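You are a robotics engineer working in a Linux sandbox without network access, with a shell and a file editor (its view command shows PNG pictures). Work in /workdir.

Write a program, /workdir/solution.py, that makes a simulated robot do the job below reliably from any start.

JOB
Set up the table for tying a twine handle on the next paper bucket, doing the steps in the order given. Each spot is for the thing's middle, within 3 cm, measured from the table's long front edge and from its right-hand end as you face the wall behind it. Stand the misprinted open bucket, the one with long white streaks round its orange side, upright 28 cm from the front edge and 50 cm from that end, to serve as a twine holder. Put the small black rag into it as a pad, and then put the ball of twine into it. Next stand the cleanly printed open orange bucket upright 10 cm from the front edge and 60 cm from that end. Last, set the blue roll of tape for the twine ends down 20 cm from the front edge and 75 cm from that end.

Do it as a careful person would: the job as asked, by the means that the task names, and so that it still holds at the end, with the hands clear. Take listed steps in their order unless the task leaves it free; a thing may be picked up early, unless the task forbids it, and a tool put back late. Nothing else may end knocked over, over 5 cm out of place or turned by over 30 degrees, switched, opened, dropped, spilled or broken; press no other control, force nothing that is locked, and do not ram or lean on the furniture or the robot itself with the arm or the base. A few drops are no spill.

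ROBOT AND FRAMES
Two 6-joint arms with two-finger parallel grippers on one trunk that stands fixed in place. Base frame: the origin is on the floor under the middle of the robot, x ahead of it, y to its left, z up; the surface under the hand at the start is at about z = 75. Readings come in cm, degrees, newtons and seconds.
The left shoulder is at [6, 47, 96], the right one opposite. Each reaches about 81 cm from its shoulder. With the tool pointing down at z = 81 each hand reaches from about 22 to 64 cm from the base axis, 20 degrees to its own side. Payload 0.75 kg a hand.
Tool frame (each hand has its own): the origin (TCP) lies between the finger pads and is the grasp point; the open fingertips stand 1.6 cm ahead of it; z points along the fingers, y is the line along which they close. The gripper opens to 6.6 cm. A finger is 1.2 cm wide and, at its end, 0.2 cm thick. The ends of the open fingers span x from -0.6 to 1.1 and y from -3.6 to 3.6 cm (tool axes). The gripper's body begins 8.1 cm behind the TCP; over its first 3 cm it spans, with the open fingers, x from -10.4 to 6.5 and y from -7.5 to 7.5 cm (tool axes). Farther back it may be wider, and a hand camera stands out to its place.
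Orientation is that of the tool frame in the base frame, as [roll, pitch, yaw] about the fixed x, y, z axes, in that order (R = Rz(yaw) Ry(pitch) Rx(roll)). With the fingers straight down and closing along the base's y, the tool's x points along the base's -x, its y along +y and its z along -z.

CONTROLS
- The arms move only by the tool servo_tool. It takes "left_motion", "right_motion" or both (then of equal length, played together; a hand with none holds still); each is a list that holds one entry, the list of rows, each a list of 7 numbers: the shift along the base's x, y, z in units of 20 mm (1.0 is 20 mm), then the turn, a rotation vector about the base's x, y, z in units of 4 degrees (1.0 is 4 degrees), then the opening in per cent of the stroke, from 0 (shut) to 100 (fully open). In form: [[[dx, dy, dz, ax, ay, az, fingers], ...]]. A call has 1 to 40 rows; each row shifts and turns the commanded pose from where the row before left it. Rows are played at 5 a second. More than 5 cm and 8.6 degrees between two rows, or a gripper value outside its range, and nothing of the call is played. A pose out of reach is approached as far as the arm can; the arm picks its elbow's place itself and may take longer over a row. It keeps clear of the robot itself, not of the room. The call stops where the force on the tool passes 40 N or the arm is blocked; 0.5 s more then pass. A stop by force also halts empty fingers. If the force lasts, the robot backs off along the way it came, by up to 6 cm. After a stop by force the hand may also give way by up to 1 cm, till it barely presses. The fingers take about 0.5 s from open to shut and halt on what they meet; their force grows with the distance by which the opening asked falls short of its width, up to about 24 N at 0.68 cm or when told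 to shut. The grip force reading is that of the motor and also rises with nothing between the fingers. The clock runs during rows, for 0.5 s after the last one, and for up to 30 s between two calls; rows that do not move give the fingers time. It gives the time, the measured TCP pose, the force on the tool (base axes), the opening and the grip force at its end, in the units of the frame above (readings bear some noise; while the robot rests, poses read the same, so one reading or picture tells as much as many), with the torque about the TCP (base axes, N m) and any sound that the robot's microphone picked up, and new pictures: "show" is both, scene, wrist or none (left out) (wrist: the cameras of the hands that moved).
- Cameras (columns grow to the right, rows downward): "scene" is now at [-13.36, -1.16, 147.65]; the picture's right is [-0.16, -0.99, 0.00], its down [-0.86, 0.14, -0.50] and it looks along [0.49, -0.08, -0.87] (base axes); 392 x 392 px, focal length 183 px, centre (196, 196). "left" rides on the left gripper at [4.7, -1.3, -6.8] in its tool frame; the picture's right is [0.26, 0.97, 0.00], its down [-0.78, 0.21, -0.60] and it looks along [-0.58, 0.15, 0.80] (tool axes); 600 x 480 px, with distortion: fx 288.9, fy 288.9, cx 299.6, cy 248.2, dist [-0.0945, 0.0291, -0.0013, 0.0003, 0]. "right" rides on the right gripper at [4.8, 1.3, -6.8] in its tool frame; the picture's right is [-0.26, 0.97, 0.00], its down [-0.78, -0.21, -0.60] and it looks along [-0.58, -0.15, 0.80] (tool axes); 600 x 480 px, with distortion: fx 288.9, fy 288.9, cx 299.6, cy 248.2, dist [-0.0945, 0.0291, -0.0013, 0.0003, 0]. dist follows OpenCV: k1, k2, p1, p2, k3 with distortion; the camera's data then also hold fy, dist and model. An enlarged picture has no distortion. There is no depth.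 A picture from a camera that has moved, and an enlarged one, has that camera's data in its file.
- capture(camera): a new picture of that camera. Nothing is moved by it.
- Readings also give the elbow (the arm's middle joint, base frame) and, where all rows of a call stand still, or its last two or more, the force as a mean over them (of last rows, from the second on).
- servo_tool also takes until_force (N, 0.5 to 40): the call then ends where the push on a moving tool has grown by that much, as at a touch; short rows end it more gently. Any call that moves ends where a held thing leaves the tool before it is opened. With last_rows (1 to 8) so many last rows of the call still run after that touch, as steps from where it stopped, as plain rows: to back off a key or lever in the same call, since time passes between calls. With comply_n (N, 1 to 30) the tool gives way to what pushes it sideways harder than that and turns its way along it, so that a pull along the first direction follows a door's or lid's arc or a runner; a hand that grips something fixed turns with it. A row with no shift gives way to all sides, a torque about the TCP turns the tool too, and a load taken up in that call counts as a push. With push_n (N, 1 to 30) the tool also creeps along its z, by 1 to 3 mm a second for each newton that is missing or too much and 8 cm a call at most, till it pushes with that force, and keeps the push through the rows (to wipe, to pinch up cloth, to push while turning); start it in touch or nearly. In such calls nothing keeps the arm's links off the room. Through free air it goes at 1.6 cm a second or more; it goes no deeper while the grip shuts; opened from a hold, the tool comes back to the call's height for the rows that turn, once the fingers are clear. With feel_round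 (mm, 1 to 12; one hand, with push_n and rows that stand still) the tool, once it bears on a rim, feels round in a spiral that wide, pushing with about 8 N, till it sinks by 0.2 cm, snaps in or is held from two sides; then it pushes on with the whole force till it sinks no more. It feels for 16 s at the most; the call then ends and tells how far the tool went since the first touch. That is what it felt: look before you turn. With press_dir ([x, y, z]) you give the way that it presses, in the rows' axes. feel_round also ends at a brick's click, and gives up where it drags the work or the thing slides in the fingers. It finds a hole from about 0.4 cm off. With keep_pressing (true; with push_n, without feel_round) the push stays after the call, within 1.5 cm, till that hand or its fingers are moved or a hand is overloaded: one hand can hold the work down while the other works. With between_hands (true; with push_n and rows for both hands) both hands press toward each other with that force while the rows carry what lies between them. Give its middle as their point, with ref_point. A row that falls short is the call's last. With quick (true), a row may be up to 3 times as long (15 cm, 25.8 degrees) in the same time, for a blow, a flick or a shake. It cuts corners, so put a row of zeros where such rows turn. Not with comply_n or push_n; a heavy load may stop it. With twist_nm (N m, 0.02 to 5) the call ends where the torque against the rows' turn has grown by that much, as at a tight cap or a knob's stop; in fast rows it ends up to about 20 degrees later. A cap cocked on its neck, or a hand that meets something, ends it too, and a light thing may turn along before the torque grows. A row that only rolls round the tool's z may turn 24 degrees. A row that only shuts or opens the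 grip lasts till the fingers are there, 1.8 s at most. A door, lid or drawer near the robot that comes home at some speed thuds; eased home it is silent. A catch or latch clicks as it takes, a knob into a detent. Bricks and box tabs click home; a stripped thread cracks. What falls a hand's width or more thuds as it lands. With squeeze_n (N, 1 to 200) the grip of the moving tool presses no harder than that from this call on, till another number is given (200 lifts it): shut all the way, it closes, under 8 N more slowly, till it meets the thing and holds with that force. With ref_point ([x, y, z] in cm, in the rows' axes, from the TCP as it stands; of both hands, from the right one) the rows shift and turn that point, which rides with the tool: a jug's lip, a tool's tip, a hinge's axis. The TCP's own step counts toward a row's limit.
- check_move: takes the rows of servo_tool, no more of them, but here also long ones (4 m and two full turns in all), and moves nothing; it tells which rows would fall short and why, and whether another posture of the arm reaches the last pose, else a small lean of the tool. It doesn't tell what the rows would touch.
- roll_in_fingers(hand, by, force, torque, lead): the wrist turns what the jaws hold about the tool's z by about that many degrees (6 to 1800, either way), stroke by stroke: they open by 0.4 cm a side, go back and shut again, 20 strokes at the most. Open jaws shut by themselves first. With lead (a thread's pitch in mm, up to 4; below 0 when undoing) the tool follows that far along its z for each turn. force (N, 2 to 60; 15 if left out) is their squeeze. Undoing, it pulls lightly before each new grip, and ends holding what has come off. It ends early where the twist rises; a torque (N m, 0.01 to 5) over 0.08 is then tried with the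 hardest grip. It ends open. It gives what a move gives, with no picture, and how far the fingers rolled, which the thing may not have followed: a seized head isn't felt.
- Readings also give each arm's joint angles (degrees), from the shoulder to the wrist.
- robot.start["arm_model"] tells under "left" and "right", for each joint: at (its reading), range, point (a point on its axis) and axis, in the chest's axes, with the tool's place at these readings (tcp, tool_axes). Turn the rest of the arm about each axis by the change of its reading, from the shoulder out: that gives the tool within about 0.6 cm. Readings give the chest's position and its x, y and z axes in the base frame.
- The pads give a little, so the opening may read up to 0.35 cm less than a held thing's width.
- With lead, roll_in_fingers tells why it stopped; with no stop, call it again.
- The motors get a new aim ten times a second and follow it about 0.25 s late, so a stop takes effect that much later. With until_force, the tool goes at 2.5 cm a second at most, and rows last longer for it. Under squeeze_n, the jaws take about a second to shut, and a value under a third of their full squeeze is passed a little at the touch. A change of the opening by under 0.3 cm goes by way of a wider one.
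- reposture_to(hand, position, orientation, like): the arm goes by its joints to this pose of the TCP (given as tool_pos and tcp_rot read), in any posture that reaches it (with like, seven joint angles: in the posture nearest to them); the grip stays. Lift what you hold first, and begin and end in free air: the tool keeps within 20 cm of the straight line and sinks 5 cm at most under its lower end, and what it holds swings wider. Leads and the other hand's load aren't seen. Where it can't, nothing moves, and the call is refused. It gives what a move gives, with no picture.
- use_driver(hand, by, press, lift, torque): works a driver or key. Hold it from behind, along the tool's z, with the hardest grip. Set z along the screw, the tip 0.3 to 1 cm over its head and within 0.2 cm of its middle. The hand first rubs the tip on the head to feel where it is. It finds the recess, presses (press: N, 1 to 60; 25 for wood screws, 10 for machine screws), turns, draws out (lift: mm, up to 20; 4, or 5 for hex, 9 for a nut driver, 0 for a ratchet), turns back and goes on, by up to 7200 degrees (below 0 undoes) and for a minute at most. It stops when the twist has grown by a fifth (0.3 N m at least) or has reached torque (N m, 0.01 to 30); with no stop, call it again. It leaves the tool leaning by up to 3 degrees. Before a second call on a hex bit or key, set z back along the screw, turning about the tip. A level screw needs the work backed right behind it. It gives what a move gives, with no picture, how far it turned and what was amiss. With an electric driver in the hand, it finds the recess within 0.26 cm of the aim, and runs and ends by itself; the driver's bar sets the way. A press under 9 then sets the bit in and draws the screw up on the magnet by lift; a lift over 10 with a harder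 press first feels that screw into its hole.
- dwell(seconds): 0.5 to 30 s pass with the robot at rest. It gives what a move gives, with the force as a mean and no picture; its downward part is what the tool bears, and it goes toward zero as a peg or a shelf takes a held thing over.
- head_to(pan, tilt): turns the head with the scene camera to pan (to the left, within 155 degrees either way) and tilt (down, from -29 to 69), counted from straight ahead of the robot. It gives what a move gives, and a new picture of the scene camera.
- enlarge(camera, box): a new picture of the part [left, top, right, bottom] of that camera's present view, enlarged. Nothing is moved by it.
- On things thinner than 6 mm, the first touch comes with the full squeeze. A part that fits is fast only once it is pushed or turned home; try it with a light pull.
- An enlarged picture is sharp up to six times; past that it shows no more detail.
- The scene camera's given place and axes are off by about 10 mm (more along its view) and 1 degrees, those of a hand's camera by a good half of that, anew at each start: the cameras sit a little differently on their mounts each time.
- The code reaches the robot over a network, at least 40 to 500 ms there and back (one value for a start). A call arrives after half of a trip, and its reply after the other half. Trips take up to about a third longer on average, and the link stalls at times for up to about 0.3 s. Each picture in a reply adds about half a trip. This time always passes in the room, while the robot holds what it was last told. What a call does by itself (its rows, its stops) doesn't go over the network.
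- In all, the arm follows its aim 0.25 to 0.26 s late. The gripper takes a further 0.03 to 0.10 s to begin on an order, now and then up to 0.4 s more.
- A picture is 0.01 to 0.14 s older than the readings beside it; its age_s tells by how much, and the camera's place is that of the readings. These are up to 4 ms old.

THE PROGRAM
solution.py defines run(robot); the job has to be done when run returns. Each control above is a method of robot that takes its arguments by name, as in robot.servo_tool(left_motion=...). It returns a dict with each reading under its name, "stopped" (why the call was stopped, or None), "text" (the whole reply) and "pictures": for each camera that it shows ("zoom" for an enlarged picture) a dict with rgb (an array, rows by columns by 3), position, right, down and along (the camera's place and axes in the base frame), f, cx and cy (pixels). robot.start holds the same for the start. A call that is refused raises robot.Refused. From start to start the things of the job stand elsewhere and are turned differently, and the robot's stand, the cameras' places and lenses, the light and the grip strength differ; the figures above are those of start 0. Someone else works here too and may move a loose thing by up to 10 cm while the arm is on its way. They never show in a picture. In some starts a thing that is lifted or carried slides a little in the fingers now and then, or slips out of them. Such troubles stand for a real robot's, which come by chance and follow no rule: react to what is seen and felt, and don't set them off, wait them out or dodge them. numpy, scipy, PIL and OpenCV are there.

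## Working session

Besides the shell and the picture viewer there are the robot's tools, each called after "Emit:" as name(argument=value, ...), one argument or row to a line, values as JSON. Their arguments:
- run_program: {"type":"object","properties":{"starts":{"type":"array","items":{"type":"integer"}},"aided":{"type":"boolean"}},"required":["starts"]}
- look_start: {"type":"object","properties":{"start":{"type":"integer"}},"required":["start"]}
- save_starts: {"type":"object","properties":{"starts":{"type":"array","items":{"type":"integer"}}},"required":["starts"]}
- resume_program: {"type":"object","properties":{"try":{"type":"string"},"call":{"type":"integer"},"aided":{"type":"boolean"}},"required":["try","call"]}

Start 0 reads:
time_s: 0.0
left_tool_pos: [35.21, 22.65, 108.04]
left_tcp_rot: [179.6, -0.4, 179.9]
left_force: [-0.5, -0.1, -0.3]
left_wrist_torque: [-0.03, 0.01, -0.02]
left_gripper_width: 6.59
left_grasp_force: 0.0
left_joint angles: [39.8, 4.6, 0.0, 80.5, 0.0, 95.6, 39.7]
left_elbow: [12.4, 41.7, 125.41]
right_tool_pos: [28.31, -6.11, 107.88]
right_tcp_rot: [-179.3, -0.3, -180.0]
right_force: [-0.8, -1.0, -0.4]
right_wrist_torque: [0.05, -0.05, -0.02]
right_gripper_width: 6.59
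right_grasp_force: 0.0
right_joint angles: [61.4, 24.0, 0.0, 52.8, 0.0, 103.9, 61.3]
right_elbow: [14.38, -31.49, 121.0]
chest position: [-0.01, 0.0, 95.99]
chest axes: [[1.0, -0.0002, 0.0], [0.0002, 1.0, 0.0], [0.0, 0.0, 1.0]]
head pan, tilt: [-9.0, 60.0]
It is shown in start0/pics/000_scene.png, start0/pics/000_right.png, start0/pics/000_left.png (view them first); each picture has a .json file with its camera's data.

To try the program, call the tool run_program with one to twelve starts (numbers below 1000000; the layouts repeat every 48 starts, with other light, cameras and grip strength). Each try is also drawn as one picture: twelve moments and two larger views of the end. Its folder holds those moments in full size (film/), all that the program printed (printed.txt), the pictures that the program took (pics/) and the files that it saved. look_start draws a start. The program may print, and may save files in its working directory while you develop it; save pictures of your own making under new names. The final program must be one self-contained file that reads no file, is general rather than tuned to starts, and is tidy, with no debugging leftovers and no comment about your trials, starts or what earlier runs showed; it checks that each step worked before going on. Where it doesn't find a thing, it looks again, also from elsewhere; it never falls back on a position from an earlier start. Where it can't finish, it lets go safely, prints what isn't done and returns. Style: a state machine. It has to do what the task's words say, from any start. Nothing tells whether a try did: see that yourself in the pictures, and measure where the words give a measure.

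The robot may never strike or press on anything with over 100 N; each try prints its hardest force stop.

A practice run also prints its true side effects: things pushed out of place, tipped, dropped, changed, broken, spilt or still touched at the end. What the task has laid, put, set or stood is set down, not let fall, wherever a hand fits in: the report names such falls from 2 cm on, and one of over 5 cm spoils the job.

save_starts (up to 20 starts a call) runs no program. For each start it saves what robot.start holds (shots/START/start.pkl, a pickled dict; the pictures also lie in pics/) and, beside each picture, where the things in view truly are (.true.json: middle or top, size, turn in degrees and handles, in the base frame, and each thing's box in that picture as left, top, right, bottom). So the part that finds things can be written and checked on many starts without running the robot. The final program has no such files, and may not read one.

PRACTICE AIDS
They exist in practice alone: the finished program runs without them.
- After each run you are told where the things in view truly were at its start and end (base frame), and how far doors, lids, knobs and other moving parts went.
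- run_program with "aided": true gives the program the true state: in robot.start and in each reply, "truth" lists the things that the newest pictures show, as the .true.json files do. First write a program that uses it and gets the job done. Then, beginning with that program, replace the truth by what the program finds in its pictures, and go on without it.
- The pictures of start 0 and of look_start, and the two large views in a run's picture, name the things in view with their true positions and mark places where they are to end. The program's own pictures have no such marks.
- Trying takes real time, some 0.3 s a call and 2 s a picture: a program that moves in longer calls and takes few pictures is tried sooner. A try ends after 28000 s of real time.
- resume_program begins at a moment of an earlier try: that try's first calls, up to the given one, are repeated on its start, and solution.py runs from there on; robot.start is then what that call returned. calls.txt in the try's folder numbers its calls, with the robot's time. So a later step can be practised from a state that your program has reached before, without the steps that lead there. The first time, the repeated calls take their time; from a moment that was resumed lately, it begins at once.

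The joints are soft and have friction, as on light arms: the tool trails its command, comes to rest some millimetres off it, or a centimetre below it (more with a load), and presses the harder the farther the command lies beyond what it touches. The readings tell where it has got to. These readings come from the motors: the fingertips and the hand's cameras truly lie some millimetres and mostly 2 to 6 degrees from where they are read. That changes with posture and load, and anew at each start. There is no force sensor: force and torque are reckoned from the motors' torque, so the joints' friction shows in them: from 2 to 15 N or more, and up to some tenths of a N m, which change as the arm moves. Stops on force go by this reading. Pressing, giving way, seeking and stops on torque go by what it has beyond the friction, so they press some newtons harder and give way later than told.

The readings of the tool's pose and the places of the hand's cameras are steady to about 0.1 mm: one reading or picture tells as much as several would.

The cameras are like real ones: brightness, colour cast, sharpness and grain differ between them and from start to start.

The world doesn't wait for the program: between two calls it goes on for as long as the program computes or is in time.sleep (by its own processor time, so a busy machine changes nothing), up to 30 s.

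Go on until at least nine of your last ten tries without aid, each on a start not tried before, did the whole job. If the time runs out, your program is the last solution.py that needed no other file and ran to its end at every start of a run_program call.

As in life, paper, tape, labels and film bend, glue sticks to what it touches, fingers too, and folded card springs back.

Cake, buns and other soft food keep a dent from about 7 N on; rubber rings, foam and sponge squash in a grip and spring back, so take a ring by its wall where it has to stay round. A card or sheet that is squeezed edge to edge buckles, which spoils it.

```bash
cd /workdir; ls -laR . | head -50; cat start0/pics/*.json; nproc; free -g; python3 -V; pip list 2>/dev/null
```

```text
.:
total 16
drwxr-xr-x  4 agent agent 4096 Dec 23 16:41 .
drwxr-xr-x 22 root  root  4096 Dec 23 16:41 ..
drwxr-xr-x  2 agent agent 4096 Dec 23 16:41 pics
drwxr-xr-x  3 agent agent 4096 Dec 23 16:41 start0

./pics:
total 8
drwxr-xr-x 2 agent agent 4096 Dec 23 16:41 .
drwxr-xr-x 4 agent agent 4096 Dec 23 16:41 ..

./start0:
total 12
drwxr-xr-x 3 agent agent 4096 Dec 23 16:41 .
drwxr-xr-x 4 agent agent 4096 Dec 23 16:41 ..
drwxr-xr-x 2 agent agent 4096 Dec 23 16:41 pics

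./start0/pics:
total 1076
drwxr-xr-x 2 agent agent   4096 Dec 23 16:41 .
drwxr-xr-x 3 agent agent   4096 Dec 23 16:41 ..
-rw-r--r-- 1 agent agent    275 Jan  1  1970 000_left.json
-rw-r--r-- 1 agent agent 426576 Jan  1  1970 000_left.png
-rw-r--r-- 1 agent agent    277 Jan  1  1970 000_right.json
-rw-r--r-- 1 agent agent 387323 Jan  1  1970 000_right.png
-rw-r--r-- 1 agent agent    198 Jan  1  1970 000_scene.json
-rw-r--r-- 1 agent agent 258266 Jan  1  1970 000_scene.png
{"position": [30.47, 21.28, 114.76], "right": [-0.2543, 0.9671, 0.0081], "down": [0.7801, 0.2002, 0.5928], "along": [0.5717, 0.1571, -0.8054], "f": 288.9, "cx": 299.6, "cy": 248.2, "fy": 288.9, "dist": [-0.0945, 0.0291, -0.0013, 0.0003, 0], "model": "radial", "age_s": 0.029}{"position": [23.65, -4.73, 114.71], "right": [0.2567, 0.9664, -0.0127], "down": [0.7782, -0.1989, 0.5958], "along": [0.5731, -0.1629, -0.8031], "f": 288.9, "cx": 299.6, "cy": 248.2, "fy": 288.9, "dist": [-0.0945, 0.0291, -0.0013, 0.0003, 0], "model": "radial", "age_s": 0.043}{"position": [-13.36, -1.16, 147.65], "right": [-0.1565, -0.9877, 0.0], "down": [-0.8552, 0.1355, -0.5003], "along": [0.4942, -0.0783, -0.8658], "f": 183.3, "cx": 196.0, "cy": 196.0, "age_s": 0.023}2
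               total        used        free      shared  buff/cache   available
Mem:               3           0           3           0           0           3
Swap:              0           0           0
Python 3.13.15
```

View /workdir/start0/pics/000_scene.png

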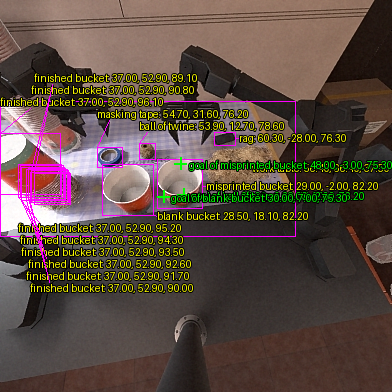

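View /workdir/start0/pics/000_right.png

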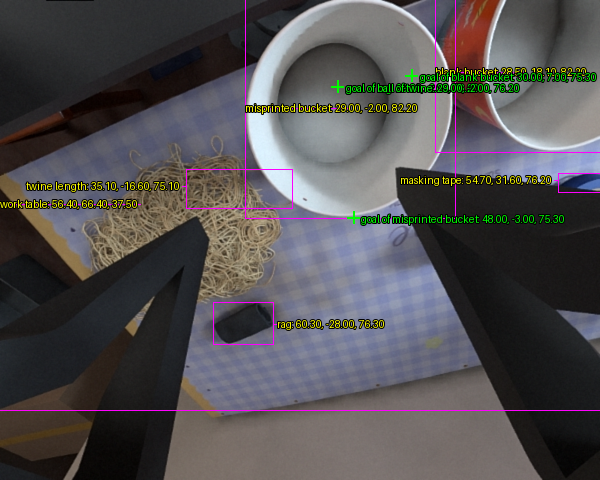

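View /workdir/start0/pics/000_left.png

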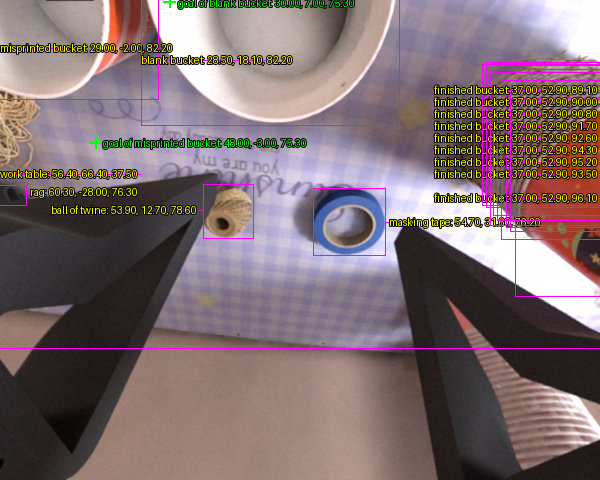

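Emit:
save_starts(
  starts=[0,1,2,3,4,5,6,7,8,9,10,11,12,13,14,15,16,17,18,19],
)

```text
shots/0: start.pkl, pics/000_scene.true.json, pics/000_right.true.json, pics/000_left.true.json
shots/1: start.pkl, pics/000_scene.true.json, pics/000_right.true.json, pics/000_left.true.json
shots/2: start.pkl, pics/000_scene.true.json, pics/000_right.true.json, pics/000_left.true.json
shots/3: start.pkl, pics/000_scene.true.json, pics/000_right.true.json, pics/000_left.true.json
shots/4: start.pkl, pics/000_scene.true.json, pics/000_right.true.json, pics/000_left.true.json
shots/5: start.pkl, pics/000_scene.true.json, pics/000_right.true.json, pics/000_left.true.json
shots/6: start.pkl, pics/000_scene.true.json, pics/000_right.true.json, pics/000_left.true.json
shots/7: start.pkl, pics/000_scene.true.json, pics/000_right.true.json, pics/000_left.true.json
shots/8: start.pkl, pics/000_scene.true.json, pics/000_right.true.json, pics/000_left.true.json
shots/9: start.pkl, pics/000_scene.true.json, pics/000_right.true.json, pics/000_left.true.json
shots/10: start.pkl, pics/000_scene.true.json, pics/000_right.true.json, pics/000_left.true.json
shots/11: start.pkl, pics/000_scene.true.json, pics/000_right.true.json, pics/000_left.true.json
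shots/12: start.pkl, pics/000_scene.true.json, pics/000_right.true.json, pics/000_left.true.json
shots/13: start.pkl, pics/000_scene.true.json, pics/000_right.true.json, pics/000_left.true.json
shots/14: start.pkl, pics/000_scene.true.json, pics/000_right.true.json, pics/000_left.true.json
shots/15: start.pkl, pics/000_scene.true.json, pics/000_right.true.json, pics/000_left.true.json
shots/16: start.pkl, pics/000_scene.true.json, pics/000_right.true.json, pics/000_left.true.json
shots/17: start.pkl, pics/000_scene.true.json, pics/000_right.true.json, pics/000_left.true.json
shots/18: start.pkl, pics/000_scene.true.json, pics/000_right.true.json, pics/000_left.true.json
shots/19: start.pkl, pics/000_scene.true.json, pics/000_right.true.json, pics/000_left.true.json
```

Emit:
look_start(
  start=1,
)

```text
time_s: 0.0
left_tool_pos: [31.02, 17.2, 108.04]
left_tcp_rot: [179.5, -0.3, 179.9]
left_force: [-0.5, 0.1, -0.2]
left_wrist_torque: [0.04, 0.05, -0.01]
left_gripper_width: 6.61
left_grasp_force: 0.0
left_joint angles: [50.0, 6.3, 0.0, 78.2, -0.1, 96.0, 49.9]
left_elbow: [11.9, 39.9, 125.18]
right_tool_pos: [28.29, -6.24, 107.93]
right_tcp_rot: [-179.4, -0.4, -179.9]
right_force: [0.3, -0.3, 0.9]
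right_wrist_torque: [-0.02, 0.01, -0.01]
right_gripper_width: 6.61
right_grasp_force: 0.0
right_joint angles: [61.3, 23.6, 0.0, 53.3, 0.1, 103.8, 61.2]
right_elbow: [14.4, -31.68, 121.09]
chest position: [0.0, -0.01, 96.0]
chest axes: [[1.0, 0.0, 0.0], [0.0, 1.0, 0.0], [0.0, 0.0, 1.0]]
head pan, tilt: [-9.2, 48.2]
pictures: runs/002_start1/pics/000_scene.png, runs/002_start1/pics/000_right.png, runs/002_start1/pics/000_left.png
```

```bash
cd /workdir; ls -R shots/0 runs; cat shots/0/pics/000_scene.true.json; echo; cat shots/0/pics/000_right.true.json; python3 -c "
import pickle
s=pickle.load(open('shots/0/start.pkl','rb'))
for k,v in s.items():
    if k=='pictures':
        for c,p in v.items(): print(c,{a:(b if a!='rgb' else b.shape) for a,b in p.items()})
    else: print(k,repr(v))
"; python3 -c "
import numpy, scipy, cv2, PIL; print(numpy.__version__, scipy.__version__, cv2.__version__, PIL.__version__)
try:
    import matplotlib; print('mpl')
except Exception as e: print(e)
try:
    import sklearn; print('sk')
except Exception as e: print(e)
"
```

```text
runs:
002_start1

runs/002_start1:
pics

runs/002_start1/pics:
000_left.json
000_left.png
000_right.json
000_right.png
000_scene.json
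000_scene.png

shots/0:
pics
start.pkl

shots/0/pics:
000_left.json
000_left.png
000_left.true.json
000_right.json
000_right.png
000_right.true.json
000_scene.json
000_scene.png
000_scene.true.json
{"time_s": 0.0, "things": [{"name": "misprinted bucket", "centre": [29.0, -2.0, 82.2], "size": [17.4, 17.4, 14.4], "yaw": -90.0, "tilt": 0, "foot_top_z": [75.0, 89.4], "box": [157, 159, 202, 208]}, {"name": "work table", "centre": [56.4, 66.4, 37.5], "size": [239.2, 72.1, 75.0], "yaw": -90.0, "tilt": 0, "foot_top_z": [0.0, 75.0], "box": [0, 101, 295, 236]}, {"name": "rag", "centre": [60.3, -28.0, 76.3], "corners": [[63.9, -32.2, 75.7], [61.4, -22.8, 76.5], [56.2, -23.6, 75.9], [58.8, -33.8, 75.9]], "top_z": 77.7, "own_corners": [[58.6, -23.7, 76.4], [61.0, -33.3, 76.4], [60.5, -32.7, 75.3], [58.1, -23.0, 75.3]], "lies_open": 0.33, "box": [214, 132, 235, 145]}, {"name": "ball of twine", "centre": [53.9, 12.7, 78.6], "size": [7.4, 7.4, 7.2], "yaw": 126.0, "tilt": 0, "foot_top_z": [75.0, 82.2], "box": [139, 143, 155, 159]}, {"name": "blank bucket", "centre": [28.5, 18.1, 82.2], "size": [17.4, 17.4, 14.4], "yaw": 7.0, "tilt": 0, "foot_top_z": [75.0, 89.4], "box": [102, 164, 153, 215]}, {"name": "masking tape", "centre": [54.7, 31.6, 76.2], "size": [11.2, 11.2, 2.5], "yaw": 104.0, "tilt": 0, "foot_top_z": [75.0, 77.5], "box": [97, 147, 122, 167]}, {"name": "finished bucket", "centre": [37.0, 52.9, 96.1], "size": [17.4, 17.4, 14.4], "yaw": 60.0, "tilt": 180, "foot_top_z": [88.9, 103.2], "box": [0, 133, 60, 194]}, {"name": "finished bucket", "centre": [37.0, 52.9, 95.2], "size": [17.4, 17.4, 14.4], "yaw": 50.0, "tilt": 180, "foot_top_z": [88.0, 102.4], "box": [18, 164, 61, 197]}, {"name": "finished bucket", "centre": [37.0, 52.9, 94.3], "size": [17.4, 17.4, 14.4], "yaw": 70.0, "tilt":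 180, "foot_top_z": [87.1, 101.5], "box": [20, 165, 63, 197]}, {"name": "finished bucket", "centre": [37.0, 52.9, 93.5], "size": [17.4, 17.4, 14.4], "yaw": 40.0, "tilt": 180, "foot_top_z": [86.3, 100.6], "box": [21, 167, 64, 200]}, {"name": "finished bucket", "centre": [37.0, 52.9, 92.6], "size": [17.4, 17.4, 14.4], "yaw": 80.0, "tilt": 180, "foot_top_z": [85.4, 99.8], "box": [28, 168, 65, 199]}, {"name": "finished bucket", "centre": [37.0, 52.9, 91.7], "size": [17.4, 17.4, 14.4], "yaw": 60.0, "tilt": 180, "foot_top_z": [84.5, 98.9], "box": [26, 169, 67, 200]}, {"name": "finished bucket", "centre": [37.0, 52.9, 90.8], "size": [17.4, 17.4, 14.4], "yaw": 30.0, "tilt": 180, "foot_top_z": [83.7, 98.0], "box": [31, 170, 68, 202]}, {"name": "twine length", "centre": [35.1, -16.6, 75.1], "corners": [[39.9, -11.5, 75.1], [36.7, -9.8, 75.1], [33.1, -28.0, 75.1], [33.1, -28.0, 75.1]], "top_z": 75.1}, {"name": "finished bucket", "centre": [37.0, 52.9, 90.0], "size": [17.4, 17.4, 14.4], "yaw": 70.0, "tilt": 180, "foot_top_z": [82.8, 97.2], "box": [30, 172, 69, 202]}, {"name": "finished bucket", "centre": [37.0, 52.9, 89.1], "size": [17.4, 17.4, 14.4], "yaw": 50.0, "tilt": 180, "foot_top_z": [81.9, 96.3], "box": [34, 173, 70, 204]}]}
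{"time_s": 0.0, "things": [{"name": "misprinted bucket", "centre": [29.0, -2.0, 82.2], "size": [17.4, 17.4, 14.4], "yaw": -90.0, "tilt": 0, "foot_top_z": [75.0, 89.4], "box": [245, -3, 455, 218]}, {"name": "work table", "centre": [56.4, 66.4, 37.5], "size": [239.2, 72.1, 75.0], "yaw": -90.0, "tilt": 0, "foot_top_z": [0.0, 75.0], "box": [-11, -3, 614, 410]}, {"name": "rag", "centre": [60.3, -28.0, 76.3], "corners": [[63.9, -32.2, 75.7], [61.4, -22.8, 76.5], [56.2, -23.6, 75.9], [58.8, -33.8, 75.9]], "top_z": 77.7, "own_corners": [[58.6, -23.7, 76.4], [61.0, -33.3, 76.4], [60.5, -32.7, 75.3], [58.1, -23.0, 75.3]], "lies_open": 0.33, "box": [213, 302, 273, 344]}, {"name": "ball of twine", "centre": [53.9, 12.7, 78.6], "size": [7.4, 7.4, 7.2], "yaw": 126.0, "tilt": 0, "foot_top_z": [75.0, 82.2]}, {"name": "blank bucket", "centre": [28.5, 18.1, 82.2], "size": [17.4, 17.4, 14.4], "yaw": 7.0, "tilt": 0, "foot_top_z": [75.0, 89.4], "box": [435, -3, 614, 152]}, {"name": "masking tape", "centre": [54.7, 31.6, 76.2], "size": [11.2, 11.2, 2.5], "yaw": 104.0, "tilt": 0, "foot_top_z": [75.0, 77.5], "box": [558, 173, 610, 192]}, {"name": "finished bucket", "centre": [37.0, 52.9, 96.1], "size": [17.4, 17.4, 14.4], "yaw": 60.0, "tilt": 180, "foot_top_z": [88.9, 103.2]}, {"name": "finished bucket", "centre": [37.0, 52.9, 95.2], "size": [17.4, 17.4, 14.4], "yaw": 50.0, "tilt": 180, "foot_top_z": [88.0, 102.4]}, {"name": "finished bucket", "centre": [37.0, 52.9, 94.3], "size": [17.4, 17.4, 14.4], "yaw": 70.0, "tilt": 180, "foot_top_z": [87.1, 101.5]}, {"name": "finished bucket", "centre": [37.0, 52.9, 93.5], "size": [17.4, 17.4, 14.4], "yaw": 40.0, "tilt": 180, "foot_top_z": [86.3, 100.6]}, {"name": "finished bucket", "centre": [37.0, 52.9, 92.6], "size": [17.4, 17.4, 14.4], "yaw": 80.0, "tilt":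 180, "foot_top_z": [85.4, 99.8]}, {"name": "finished bucket", "centre": [37.0, 52.9, 91.7], "size": [17.4, 17.4, 14.4], "yaw": 60.0, "tilt": 180, "foot_top_z": [84.5, 98.9]}, {"name": "finished bucket", "centre": [37.0, 52.9, 90.8], "size": [17.4, 17.4, 14.4], "yaw": 30.0, "tilt": 180, "foot_top_z": [83.7, 98.0]}, {"name": "twine length", "centre": [35.1, -16.6, 75.1], "corners": [[39.9, -11.5, 75.1], [36.7, -9.8, 75.1], [33.1, -28.0, 75.1], [33.1, -28.0, 75.1]], "top_z": 75.1, "box": [186, 169, 292, 208]}, {"name": "finished bucket", "centre": [37.0, 52.9, 90.0], "size": [17.4, 17.4, 14.4], "yaw": 70.0, "tilt": 180, "foot_top_z": [82.8, 97.2]}, {"name": "finished bucket", "centre": [37.0, 52.9, 89.1], "size": [17.4, 17.4, 14.4], "yaw": 50.0, "tilt": 180, "foot_top_z": [81.9, 96.3]}]}stopped None
text 'time_s: 0.0\nleft_tool_pos: [35.21, 22.65, 108.04]\nleft_tcp_rot: [179.6, -0.4, 179.9]\nleft_force: [-0.5, -0.1, -0.3]\nleft_wrist_torque: [-0.03, 0.01, -0.02]\nleft_gripper_width: 6.59\nleft_grasp_force: 0.0\nleft_joint angles: [39.8, 4.6, 0.0, 80.5, 0.0, 95.6, 39.7]\nleft_elbow: [12.4, 41.7, 125.41]\nright_tool_pos: [28.31, -6.11, 107.88]\nright_tcp_rot: [-179.3, -0.3, -180.0]\nright_force: [-0.8, -1.0, -0.4]\nright_wrist_torque: [0.05, -0.05, -0.02]\nright_gripper_width: 6.59\nright_grasp_force: 0.0\nright_joint angles: [61.4, 24.0, 0.0, 52.8, 0.0, 103.9, 61.3]\nright_elbow: [14.38, -31.49, 121.0]\nchest position: [-0.01, 0.0, 95.99]\nchest axes: [[1.0, -0.0002, 0.0], [0.0002, 1.0, 0.0], [0.0, 0.0, 1.0]]\nhead pan, tilt: [-9.0, 60.0]'
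time_s 0.0
left_tool_pos [35.21, 22.65, 108.04]
left_tcp_rot [179.6, -0.4, 179.9]
left_force [-0.5, -0.1, -0.3]
left_wrist_torque [-0.03, 0.01, -0.02]
left_gripper_width 6.59
left_grasp_force 0.0
left_joint angles [39.8, 4.6, 0.0, 80.5, 0.0, 95.6, 39.7]
left_elbow [12.4, 41.7, 125.41]
right_tool_pos [28.31, -6.11, 107.88]
right_tcp_rot [-179.3, -0.3, -180.0]
right_force [-0.8, -1.0, -0.4]
right_wrist_torque [0.05, -0.05, -0.02]
right_gripper_width 6.59
right_grasp_force 0.0
right_joint angles [61.4, 24.0, 0.0, 52.8, 0.0, 103.9, 61.3]
right_elbow [14.38, -31.49, 121.0]
chest position [-0.01, 0.0, 95.99]
chest axes [[1.0, -0.0002, 0.0], [0.0002, 1.0, 0.0], [0.0, 0.0, 1.0]]
head pan, tilt [-9.0, 60.0]
scene {'position': array([-13.36,  -1.16, 147.65]), 'right': array([-0.1565, -0.9877,  0.    ]), 'down': array([-0.8552,  0.1355, -0.5003]), 'along': array([ 0.4942, -0.0783, -0.8658]), 'f': 183.3, 'cx': 196.0, 'cy': 196.0, 'age_s': 0.023, 'rgb': (392, 392, 3)}
right {'position': array([ 23.65,  -4.73, 114.71]), 'right': array([ 0.2567,  0.9664, -0.0127]), 'down': array([ 0.7782, -0.1989,  0.5958]), 'along': array([ 0.5731, -0.1629, -0.8031]), 'f': 288.9, 'cx': 299.6, 'cy': 248.2, 'fy': 288.9, 'dist': array([-0.0945,  0.0291, -0.0013,  0.0003,  0.    ]), 'model': 'radial', 'age_s': 0.043, 'rgb': (480, 600, 3)}
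left {'position': array([ 30.47,  21.28, 114.76]), 'right': array([-0.2543,  0.9671,  0.0081]), 'down': array([0.7801, 0.2002, 0.5928]), 'along': array([ 0.5717,  0.1571, -0.8054]), 'f': 288.9, 'cx': 299.6, 'cy': 248.2, 'fy': 288.9, 'dist': array([-0.0945,  0.0291, -0.0013,  0.0003,  0.    ]), 'model': 'radial', 'age_s': 0.029, 'rgb': (480, 600, 3)}
arm_model {'left': {'at': [39.82, 4.61, 0.01, 80.45, -0.02, 95.58, 39.72], 'range': [[-175.0, 175.0], [-104.0, 70.0], [0.0, 0.0], [2.0, 178.0], [-175.0, 175.0], [-105.0, 126.0], [-175.0, 175.0]], 'point': [[6.0, 47.0, -4.8], [6.0, 47.0, 0.0], [6.0, 47.0, 0.0], [12.41, 41.65, 29.42], [27.72, 28.89, 31.15], [35.37, 22.51, 32.01], [35.28, 22.59, 21.53]], 'axis': [[0.0, 0.0, -1.0], [0.6404, 0.7681, 0.0], [0.0, 0.0, 0.0], [0.6404, 0.7681, 0.0], [-0.7652, 0.638, -0.086], [0.6404, 0.7681, 0.0003], [0.0084, -0.0074, 0.9999]], 'slides': [False, False, False, False, False, False, False], 'tcp': [35.21, 22.66, 12.03], 'tool_axes': [[-1.0, 0.0008, 0.0076], [0.0009, 1.0, 0.0074], [-0.0076, 0.0074, -0.9999]]}, 'right': {'at': [61.38, 24.0, 0.0, 52.8, -0.02, 103.94, 61.31], 'range': [[-175.0, 175.0], [-104.0, 70.0], [0.0, 0.0], [2.0, 178.0], [-175.0, 175.0], [-105.0, 126.0], [-175.0, 175.0]], 'point': [[6.0, -47.0, -4.81], [6.0, -47.0, 0.0], [6.0, -47.0, 0.0], [14.45, -31.51, 24.98], [23.78, -14.42, 29.55], [28.44, -5.88, 31.83], [28.38, -6.0, 21.36]], 'axis': [[0.0, 0.0, 1.0], [-0.8778, 0.479, 0.0], [0.0, 0.0, 0.0], [-0.8778, 0.479, 0.0], [0.4664, 0.8546, 0.2283], [-0.8778, 0.4791, -0.0003], [-0.0059, -0.0115, -0.9999]], 'slides': [False, False, False, False, False, False, False], 'tcp': [28.33, -6.1, 11.86], 'tool_axes': [[-1.0, -0.0003, 0.0051], [-0.0003, 0.9999, -0.0115], [-0.0051, -0.0115, -0.9999]]}}
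2.3.5 1.16.1 4.12.0 12.3.0
No module named 'matplotlib'
No module named 'sklearn'
```

Emit:
save_starts(
  starts=[20,21,22,23,24,25,26,27,28,29,30,31],
)

```text
shots/20: start.pkl, pics/000_scene.true.json, pics/000_right.true.json, pics/000_left.true.json
shots/21: start.pkl, pics/000_scene.true.json, pics/000_right.true.json, pics/000_left.true.json
shots/22: start.pkl, pics/000_scene.true.json, pics/000_right.true.json, pics/000_left.true.json
shots/23: start.pkl, pics/000_scene.true.json, pics/000_right.true.json, pics/000_left.true.json
shots/24: start.pkl, pics/000_scene.true.json, pics/000_right.true.json, pics/000_left.true.json
shots/25: start.pkl, pics/000_scene.true.json, pics/000_right.true.json, pics/000_left.true.json
shots/26: start.pkl, pics/000_scene.true.json, pics/000_right.true.json, pics/000_left.true.json
shots/27: start.pkl, pics/000_scene.true.json, pics/000_right.true.json, pics/000_left.true.json
shots/28: start.pkl, pics/000_scene.true.json, pics/000_right.true.json, pics/000_left.true.json
shots/29: start.pkl, pics/000_scene.true.json, pics/000_right.true.json, pics/000_left.true.json
shots/30: start.pkl, pics/000_scene.true.json, pics/000_right.true.json, pics/000_left.true.json
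shots/31: start.pkl, pics/000_scene.true.json, pics/000_right.true.json, pics/000_left.true.json
```

```bash
cd /workdir; mkdir -p dev; cat > dev/tab.py <<'E'
import json,pickle,glob,sys
import numpy as np
for i in range(48):
    try: s=pickle.load(open(f'shots/{i}/start.pkl','rb'))
    except: continue
    T={}
    for c in ['scene','left','right']:
        for t in json.load(open(f'shots/{i}/pics/000_{c}.true.json'))['things']: T.setdefault(t['name'],t)
    o=f'{i:2d} '
    for n in ['work table','misprinted bucket','blank bucket','ball of twine','rag','masking tape','finished bucket','twine length']:
        t=T.get(n)
        o+=f"{n[:4]}:({t['centre'][0]:5.1f},{t['centre'][1]:5.1f}) " if t else f'{n[:4]}: none '
        if n=='work table': o+=f"y{t['yaw']} "
    print(o, s['head pan, tilt'], s['left_tool_pos'], s['right_tool_pos'], set(T)-{'work table','misprinted bucket','blank bucket','ball of twine','rag','masking tape','finished bucket','twine length'})
    if len(sys.argv)>1: print('    ',[ (T[n]['size'],T[n]['yaw'],T[n]['tilt']) for n in ['work table','misprinted bucket','blank bucket','ball of twine','masking tape']],T['rag']['corners'],T['rag']['top_z'])
E
python3 dev/tab.py; python3 dev/tab.py 1 | grep '^  ' | head -12
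cat > dev/mont.py <<'E'
import sys,cv2,numpy as np
def mont(files,out,cols,w=None):
    ims=[cv2.imread(f) if isinstance(f,str) else f for f in files]
    if w: ims=[cv2.resize(i,(w,int(round(i.shape[0]*w/i.shape[1]))),interpolation=cv2.INTER_CUBIC if w>i.shape[1] else cv2.INTER_AREA) for i in ims]
    H=max(i.shape[0] for i in ims);W=max(i.shape[1] for i in ims)
    rows=(len(ims)+cols-1)//cols
    o=np.zeros((H*rows,W*cols,3),np.uint8)
    for k,i in enumerate(ims): o[k//cols*H:k//cols*H+i.shape[0],k%cols*W:k%cols*W+i.shape[1]]=i
    cv2.imwrite(out,o)
if __name__=='__main__':
    mont(sys.argv[4:],sys.argv[1],int(sys.argv[2]),int(sys.argv[3]) or None)
E
python3 dev/mont.py dev/m1.png 4 0 shots/{0,1,2,3,4,5,6,7,8,9,10,11}/pics/000_scene.png
```

```text
 0 work:( 56.4, 66.4) y-90.0 misp:( 29.0, -2.0) blan:( 28.5, 18.1) ball:( 53.9, 12.7) rag:( 60.3,-28.0) mask:( 54.7, 31.6) fini:( 37.0, 52.9) twin:( 35.1,-16.6)  [-9.0, 60.0] [35.21, 22.65, 108.04] [28.31, -6.11, 107.88] set()
 1 work:( 56.4, 66.4) y-90.0 misp:( 29.0, -2.0) blan:( 31.5, 18.2) ball:( 53.7, 12.3) rag:( 60.3,-28.0) mask:( 55.4, 29.9) fini: none twin:( 35.1,-16.6)  [-9.2, 48.2] [31.02, 17.2, 108.04] [28.29, -6.24, 107.93] set()
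 2 work:( 56.4, 71.4) y-90.0 misp:( 30.7,  1.2) blan:( 32.6, 23.8) ball:( 51.1, 17.9) rag:( 60.3,-23.0) mask:( 53.0, 35.3) fini:( 37.0, 57.9) twin: none  [-3.2, 60.7] [38.62, 32.42, 107.99] [28.99, -1.8, 107.8] set()
 3 work:( 61.4, 61.4) y-90.0 misp:( 34.0, -7.0) blan:( 33.3, 13.3) ball:( 58.2,  8.9) rag:( 65.3,-33.0) mask:( 54.5, 23.8) fini:( 42.0, 47.9) twin:( 40.1,-21.6)  [-12.6, 44.2] [31.24, 16.59, 108.01] [27.11, -10.24, 108.0] set()
 4 work:( 56.4, 61.4) y-90.0 misp:( 29.0, -7.0) blan:( 34.4, 13.3) ball:( 51.3,  8.1) rag:( 60.3,-33.0) mask:( 55.4, 24.9) fini:( 37.0, 47.9) twin:( 35.1,-21.6)  [-13.8, 57.0] [31.59, 16.05, 108.0] [25.99, -12.76, 108.0] set()
 5 work:( 56.4, 71.4) y-90.0 misp:( 29.0,  3.0) blan:( 31.8, 24.7) ball:( 50.3, 20.3) rag:( 60.3,-23.0) mask:( 51.2, 33.9) fini:( 37.0, 57.9) twin:( 35.1,-11.6)  [-8.0, 58.7] [31.31, 27.78, 112.57] [28.99, -1.44, 107.76] set()
 6 work:( 61.4, 61.4) y-90.0 misp:( 34.0, -7.0) blan:( 33.8, 13.4) ball:( 58.5,  9.4) rag:( 65.3,-33.0) mask:( 57.3, 26.0) fini: none twin:( 40.1,-21.6)  [-13.3, 44.9] [26.33, 12.09, 107.96] [27.09, -10.36, 107.94] set()
 7 work:( 56.4, 61.4) y-90.0 misp:( 29.0, -7.0) blan:( 28.8, 12.0) ball:( 48.9,  7.2) rag:( 60.3,-33.0) mask:( 53.3, 25.5) fini: none twin:( 35.1,-21.6)  [-11.8, 58.8] [26.67, 11.53, 110.03] [26.07, -12.66, 108.03] set()
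 8 work:( 61.4, 61.4) y-90.0 misp:( 35.8, -6.8) blan:( 37.1, 14.9) ball:( 57.7, 10.0) rag:( 65.3,-33.0) mask:( 59.7, 23.4) fini: none twin:( 40.1,-21.6)  [-11.6, 54.7] [26.95, 10.68, 107.89] [26.86, -11.01, 107.95] set()
 9 work:( 56.4, 66.4) y-90.0 misp:( 29.0, -2.0) blan:( 31.6, 18.2) ball:( 52.0, 12.1) rag:( 60.3,-28.0) mask:( 54.9, 27.8) fini:( 37.0, 52.9) twin: none  [-9.0, 55.4] [33.95, 24.59, 110.45] [28.56, -5.07, 110.02] set()
10 work:( 56.4, 66.4) y-90.0 misp:( 29.0, -2.0) blan:( 31.6, 18.2) ball:( 50.2, 13.0) rag:( 60.3,-28.0) mask:( 53.8, 25.5) fini:( 37.0, 52.9) twin: none  [-8.7, 50.3] [34.98, 23.01, 108.05] [27.13, -10.25, 110.76] set()
11 work:( 56.4, 66.4) y-90.0 misp:( 29.0, -2.0) blan:( 29.6, 20.0) ball:( 52.2, 15.1) rag:( 60.3,-28.0) mask:( 52.9, 30.3) fini: none twin:( 35.1,-16.6)  [-10.2, 62.6] [30.47, 18.13, 111.22] [28.62, -4.57, 107.91] set()
12 work:( 61.4, 71.4) y-90.0 misp:( 34.9,  3.4) blan:( 35.3, 25.2) ball:( 57.0, 20.4) rag:( 65.3,-23.0) mask:( 58.3, 34.2) fini:( 42.0, 57.9) twin:( 38.2,-19.3)  [-1.4, 49.0] [31.86, 27.19, 113.1] [28.12, -7.18, 110.89] set()
13 work:( 56.4, 66.4) y-90.0 misp:( 29.0, -2.0) blan:( 29.4, 18.7) ball:( 53.8, 15.2) rag:( 60.3,-28.0) mask:( 57.6, 29.8) fini:( 37.0, 52.9) twin:( 35.1,-16.6)  [-11.5, 57.5] [34.93, 23.07, 108.0] [28.04, -7.2, 107.82] set()
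14 work:( 56.4, 66.4) y-90.0 misp:( 29.0, -2.0) blan:( 32.9, 18.2) ball:( 50.4, 13.6) rag:( 60.3,-28.0) mask:( 54.0, 28.4) fini: none twin:( 35.1,-16.6)  [-8.3, 53.0] [30.98, 17.22, 107.96] [27.52, -9.17, 107.88] set()
15 work:( 56.4, 66.4) y-90.0 misp:( 29.0, -2.0) blan:( 32.4, 17.1) ball:( 51.0, 14.7) rag:( 60.3,-28.0) mask:( 51.3, 29.2) fini:( 37.0, 52.9) twin: none  [-11.9, 58.3] [33.31, 25.37, 108.09] [28.44, -5.76, 107.83] set()
16 work:( 61.4, 61.4) y-90.0 misp:( 38.3, -6.5) blan:( 40.0, 14.0) ball:( 58.5,  9.4) rag:( 65.3,-33.0) mask:( 63.0, 26.2) fini:( 42.0, 47.9) twin:( 40.1,-21.6)  [-15.4, 49.1] [26.41, 11.99, 107.99] [26.67, -11.48, 111.52] set()
17 work:( 56.4, 66.4) y-90.0 misp:( 29.0, -2.0) blan:( 31.6, 18.2) ball:( 49.5, 12.2) rag:( 60.3,-28.0) mask:( 53.1, 27.2) fini: none twin:( 35.1,-16.6)  [-9.9, 50.3] [30.28, 18.47, 110.24] [27.7, -8.56, 107.94] set()
18 work:( 56.4, 66.4) y-90.0 misp:( 29.0, -2.0) blan:( 31.6, 18.2) ball:( 52.2, 14.7) rag:( 60.3,-28.0) mask:( 54.7, 30.0) fini:( 37.0, 52.9) twin:( 35.1,-16.6)  [-9.7, 61.1] [35.07, 22.79, 108.03] [27.29, -9.78, 107.99] set()
19 work:( 61.4, 61.4) y-90.0 misp:( 34.0, -7.0) blan:( 35.5, 15.0) ball:( 54.9,  9.6) rag:( 65.3,-33.0) mask:( 56.7, 23.9) fini:( 42.0, 47.9) twin:( 40.1,-21.6)  [-13.2, 57.5] [31.36, 16.5, 107.98] [26.48, -11.74, 107.98] set()
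20 work:( 56.4, 66.4) y-90.0 misp:( 30.9, -2.6) blan:( 29.2, 18.4) ball:( 50.8, 13.6) rag:( 60.3,-28.0) mask:( 52.2, 31.3) fini: none twin:( 35.1,-16.6)  [-10.8, 50.1] [30.59, 17.91, 112.89] [28.13, -7.12, 107.85] set()
21 work:( 56.4, 71.4) y-90.0 misp:( 29.0,  3.0) blan:( 30.6, 24.3) ball:( 48.8, 18.4) rag:( 60.3,-23.0) mask:( 50.4, 33.1) fini: none twin:( 35.1,-11.6)  [-5.0, 52.6] [27.97, 21.73, 114.16] [28.58, -4.79, 107.88] set()
22 work:( 56.4, 66.4) y-90.0 misp:( 29.0, -2.0) blan:( 28.9, 19.9) ball:( 53.0, 14.0) rag:( 60.3,-28.0) mask:( 56.8, 29.8) fini:( 37.0, 52.9) twin:( 35.1,-16.6)  [-6.4, 60.4] [29.9, 19.09, 112.7] [27.48, -9.26, 112.11] set()
23 work:( 56.4, 71.4) y-90.0 misp:( 33.6,  3.0) blan:( 29.1, 23.4) ball:( 49.8, 18.3) rag:( 60.3,-23.0) mask:( 45.9, 31.1) fini:( 37.0, 57.9) twin:( 35.1,-11.6)  [-6.5, 56.8] [33.65, 24.88, 108.08] [28.62, -4.6, 110.4] set()
24 work:( 56.4, 71.4) y-90.0 misp:( 30.9,  2.6) blan:( 33.0, 22.9) ball:( 49.6, 17.2) rag:( 60.3,-23.0) mask:( 52.7, 30.2) fini:( 37.0, 57.9) twin:( 35.1,-11.6)  [-4.4, 46.0] [32.18, 26.76, 110.14] [28.79, -3.68, 107.78] set()
25 work:( 61.4, 71.4) y-90.0 misp:( 34.0,  3.0) blan:( 34.8, 23.2) ball:( 57.0, 19.0) rag:( 65.3,-23.0) mask:( 60.7, 32.3) fini: none twin:( 40.1,-11.6)  [-5.9, 44.7] [29.76, 19.32, 111.52] [28.61, -4.79, 107.81] set()
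26 work:( 56.4, 71.4) y-90.0 misp:( 29.0,  3.0) blan:( 31.6, 23.2) ball:( 50.0, 17.2) rag:( 60.3,-23.0) mask:( 53.9, 32.5) fini:( 37.0, 57.9) twin:( 35.1,-11.6)  [-4.0, 55.5] [33.12, 25.61, 111.51] [28.97, -1.64, 107.88] set()
27 work:( 61.4, 61.4) y-90.0 misp:( 37.9, -8.9) blan:( 37.2, 13.7) ball:( 57.0,  9.0) rag:( 65.3,-33.0) mask:( 57.5, 28.2) fini: none twin:( 40.1,-21.6)  [-12.0, 55.1] [31.08, 17.02, 112.81] [31.75, -15.79, 108.08] set()
28 work:( 56.4, 71.4) y-90.0 misp:( 29.0,  3.0) blan:( 31.6, 25.7) ball:( 49.9, 19.7) rag:( 60.3,-23.0) mask:( 53.4, 38.2) fini: none twin:( 35.1,-11.6)  [-3.3, 44.0] [29.32, 19.9, 112.62] [28.93, -1.8, 107.79] set()
29 work:( 56.4, 66.4) y-90.0 misp:( 29.5, -3.6) blan:( 34.3, 17.7) ball:( 52.3, 13.3) rag:( 60.3,-28.0) mask:( 55.5, 32.5) fini: none twin:( 35.1,-16.6)  [-9.5, 51.6] [26.03, 12.8, 107.93] [27.82, -8.22, 107.89] set()
30 work:( 56.4, 71.4) y-90.0 misp:( 29.0,  3.0) blan:( 33.5, 22.1) ball:( 53.3, 19.8) rag:( 60.3,-23.0) mask:( 54.7, 32.6) fini:( 37.0, 57.9) twin:( 35.1,-11.6)  [-9.6, 62.1] [32.68, 26.16, 108.11] [28.56, -4.83, 107.89] set()
31 work:( 56.4, 61.4) y-90.0 misp:( 29.0, -7.0) blan:( 31.6, 13.2) ball:( 50.3,  7.4) rag:( 60.3,-33.0) mask:( 53.3, 25.0) fini: none twin:( 35.1,-21.6)  [-12.3, 55.6] [26.39, 12.12, 108.04] [27.71, -8.64, 107.89] set()
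     [([239.2, 72.1, 75.0], -90.0, 0), ([17.4, 17.4, 14.4], -90.0, 0), ([17.4, 17.4, 14.4], 7.0, 0), ([7.4, 7.4, 7.2], 126.0, 0), ([11.2, 11.2, 2.5], 104.0, 0)] [[63.9, -32.2, 75.7], [61.4, -22.8, 76.5], [56.2, -23.6, 75.9], [58.8, -33.8, 75.9]] 77.7
     [([239.2, 72.1, 75.0], -90.0, 0), ([17.4, 17.4, 14.4], -90.0, 0), ([17.4, 17.4, 14.4], -20.0, 0), ([7.4, 7.4, 7.2], -124.0, 0), ([11.2, 11.2, 2.5], 99.0, 0)] [[63.9, -32.2, 75.7], [61.4, -22.8, 76.5], [56.2, -23.6, 75.9], [58.8, -33.8, 75.9]] 77.7
     [([239.2, 72.1, 75.0], -90.0, 0), ([17.4, 17.4, 14.4], 1.0, 0), ([17.4, 17.4, 14.4], -5.0, 0), ([7.4, 7.4, 7.2], 2.0, 0), ([11.2, 11.2, 2.5], 68.0, 0)] [[63.9, -27.2, 75.7], [61.4, -17.8, 76.5], [56.2, -18.6, 75.9], [58.8, -28.8, 75.9]] 77.7
     [([239.2, 72.1, 75.0], -90.0, 0), ([17.4, 17.4, 14.4], -90.0, 0), ([17.4, 17.4, 14.4], 176.0, 0), ([7.4, 7.4, 7.2], -147.0, 0), ([11.2, 11.2, 2.5], -98.0, 0)] [[68.9, -37.2, 75.7], [66.4, -27.8, 76.5], [61.2, -28.6, 75.9], [63.8, -38.8, 75.9]] 77.7
     [([239.2, 72.1, 75.0], -90.0, 0), ([17.4, 17.4, 14.4], -90.0, 0), ([17.4, 17.4, 14.4], 13.0, 0), ([7.4, 7.4, 7.2], 75.0, 0), ([11.2, 11.2, 2.5], -164.0, 0)] [[63.9, -37.2, 75.7], [61.4, -27.8, 76.5], [56.2, -28.6, 75.9], [58.8, -38.8, 75.9]] 77.7
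     [([239.2, 72.1, 75.0], -90.0, 0), ([17.4, 17.4, 14.4], -90.0, 0), ([17.4, 17.4, 14.4], -172.0, 0), ([7.4, 7.4, 7.2], -84.0, 0), ([11.2, 11.2, 2.5], -149.0, 0)] [[63.9, -27.2, 75.7], [61.4, -17.8, 76.5], [56.2, -18.6, 75.9], [58.8, -28.8, 75.9]] 77.7
     [([239.2, 72.1, 75.0], -90.0, 0), ([17.4, 17.4, 14.4], -90.0, 0), ([17.4, 17.4, 14.4], 174.0, 0), ([7.4, 7.4, 7.2], -174.0, 0), ([11.2, 11.2, 2.5], -65.0, 0)] [[68.9, -37.2, 75.7], [66.4, -27.8, 76.5], [61.2, -28.6, 75.9], [63.8, -38.8, 75.9]] 77.7
     [([239.2, 72.1, 75.0], -90.0, 0), ([17.4, 17.4, 14.4], -90.0, 0), ([17.4, 17.4, 14.4], -92.0, 0), ([7.4, 7.4, 7.2], -126.0, 0), ([11.2, 11.2, 2.5], -31.0, 0)] [[63.9, -37.2, 75.7], [61.4, -27.8, 76.5], [56.2, -28.6, 75.9], [58.8, -38.8, 75.9]] 77.7
     [([239.2, 72.1, 75.0], -90.0, 0), ([17.4, 17.4, 14.4], 1.0, 0), ([17.4, 17.4, 14.4], -103.0, 0), ([7.4, 7.4, 7.2], 100.0, 0), ([11.2, 11.2, 2.5], -28.0, 0)] [[68.9, -37.2, 75.7], [66.4, -27.8, 76.5], [61.2, -28.6, 75.9], [63.8, -38.8, 75.9]] 77.7
     [([239.2, 72.1, 75.0], -90.0, 0), ([17.4, 17.4, 14.4], -90.0, 0), ([17.4, 17.4, 14.4], -20.0, 0), ([7.4, 7.4, 7.2], -165.0, 0), ([11.2, 11.2, 2.5], 94.0, 0)] [[63.9, -32.2, 75.7], [61.4, -22.8, 76.5], [56.2, -23.6, 75.9], [58.8, -33.8, 75.9]] 77.7
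     [([239.2, 72.1, 75.0], -90.0, 0), ([17.4, 17.4, 14.4], -90.0, 0), ([17.4, 17.4, 14.4], -20.0, 0), ([7.4, 7.4, 7.2], 4.0, 0), ([11.2, 11.2, 2.5], 0.0, 0)] [[63.9, -32.2, 75.7], [61.4, -22.8, 76.5], [56.2, -23.6, 75.9], [58.8, -33.8, 75.9]] 77.7
     [([239.2, 72.1, 75.0], -90.0, 0), ([17.4, 17.4, 14.4], -90.0, 0), ([17.4, 17.4, 14.4], -78.0, 0), ([7.4, 7.4, 7.2], -20.0, 0), ([11.2, 11.2, 2.5], -168.0, 0)] [[63.9, -32.2, 75.7], [61.4, -22.8, 76.5], [56.2, -23.6, 75.9], [58.8, -33.8, 75.9]] 77.7
```

View /workdir/dev/m1.png

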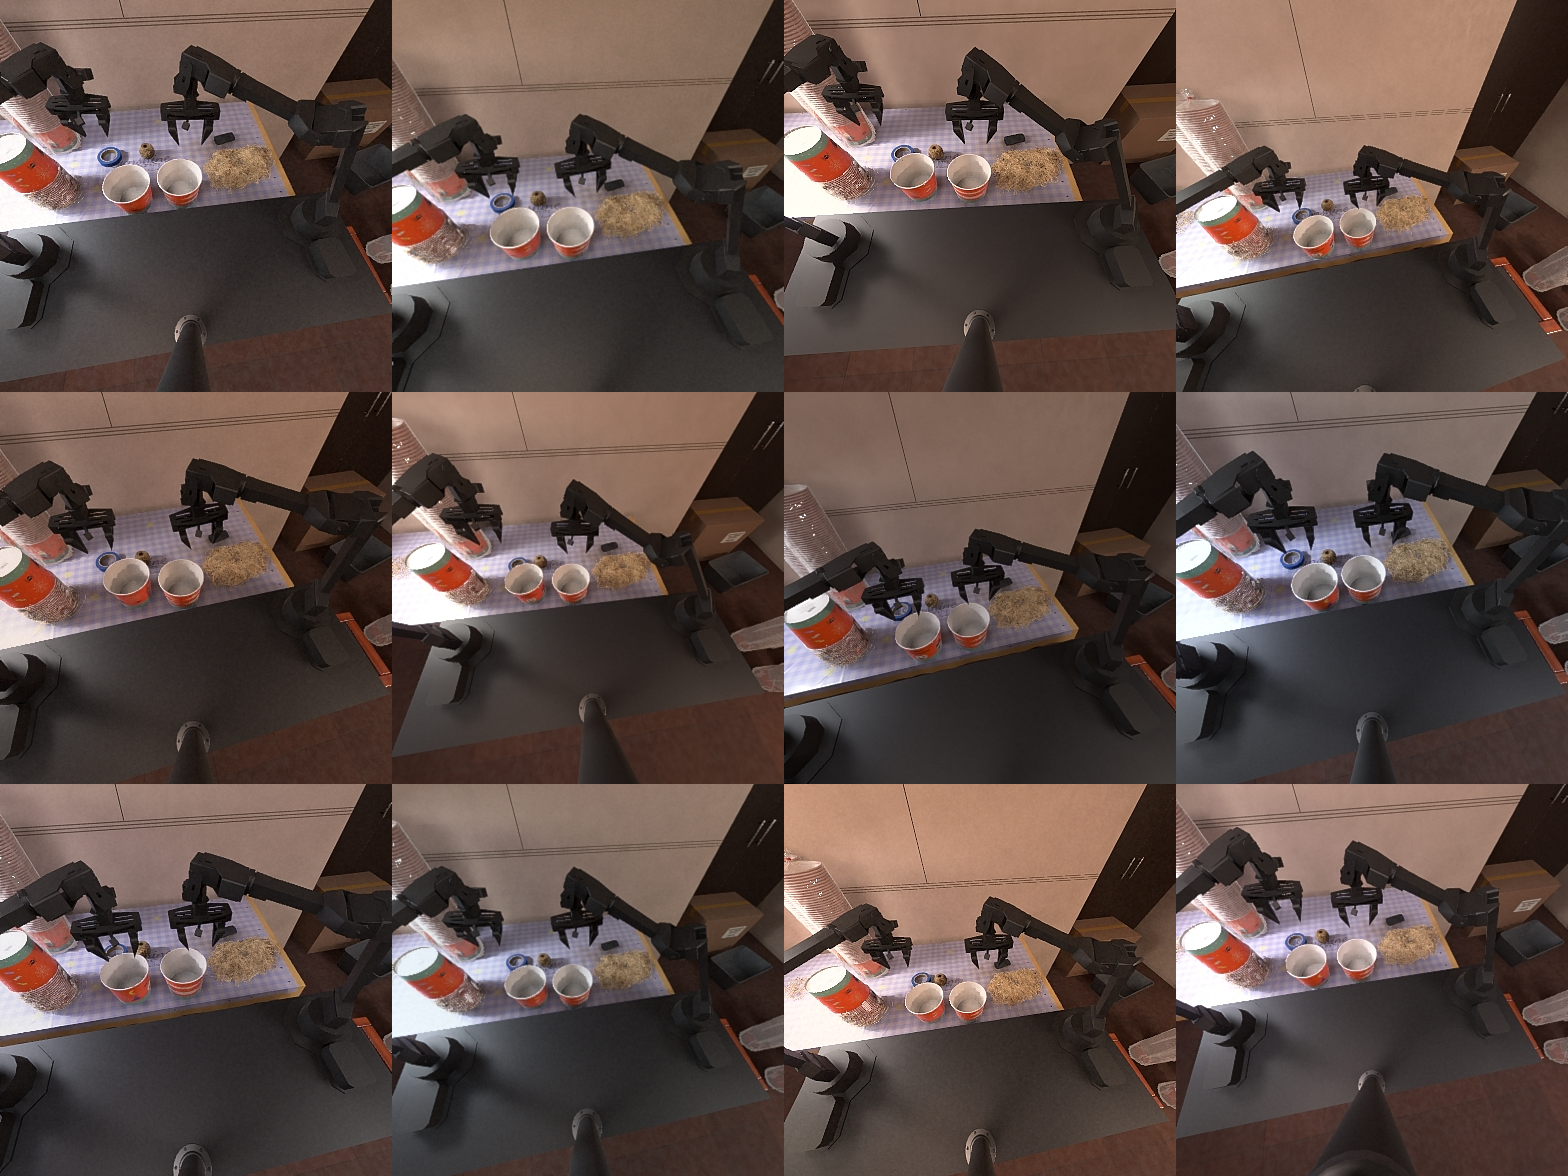

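```bash
cd /workdir; python3 dev/mont.py dev/m1.png 3 0 shots/{1,2,3}/pics/000_left.png shots/{1,2,3}/pics/000_right.png  shots/{5,8,16}/pics/000_right.png; python3 dev/mont.py dev/m2.png 1 1176 shots/3/pics/000_scene.png
```

```text
(no output)
```

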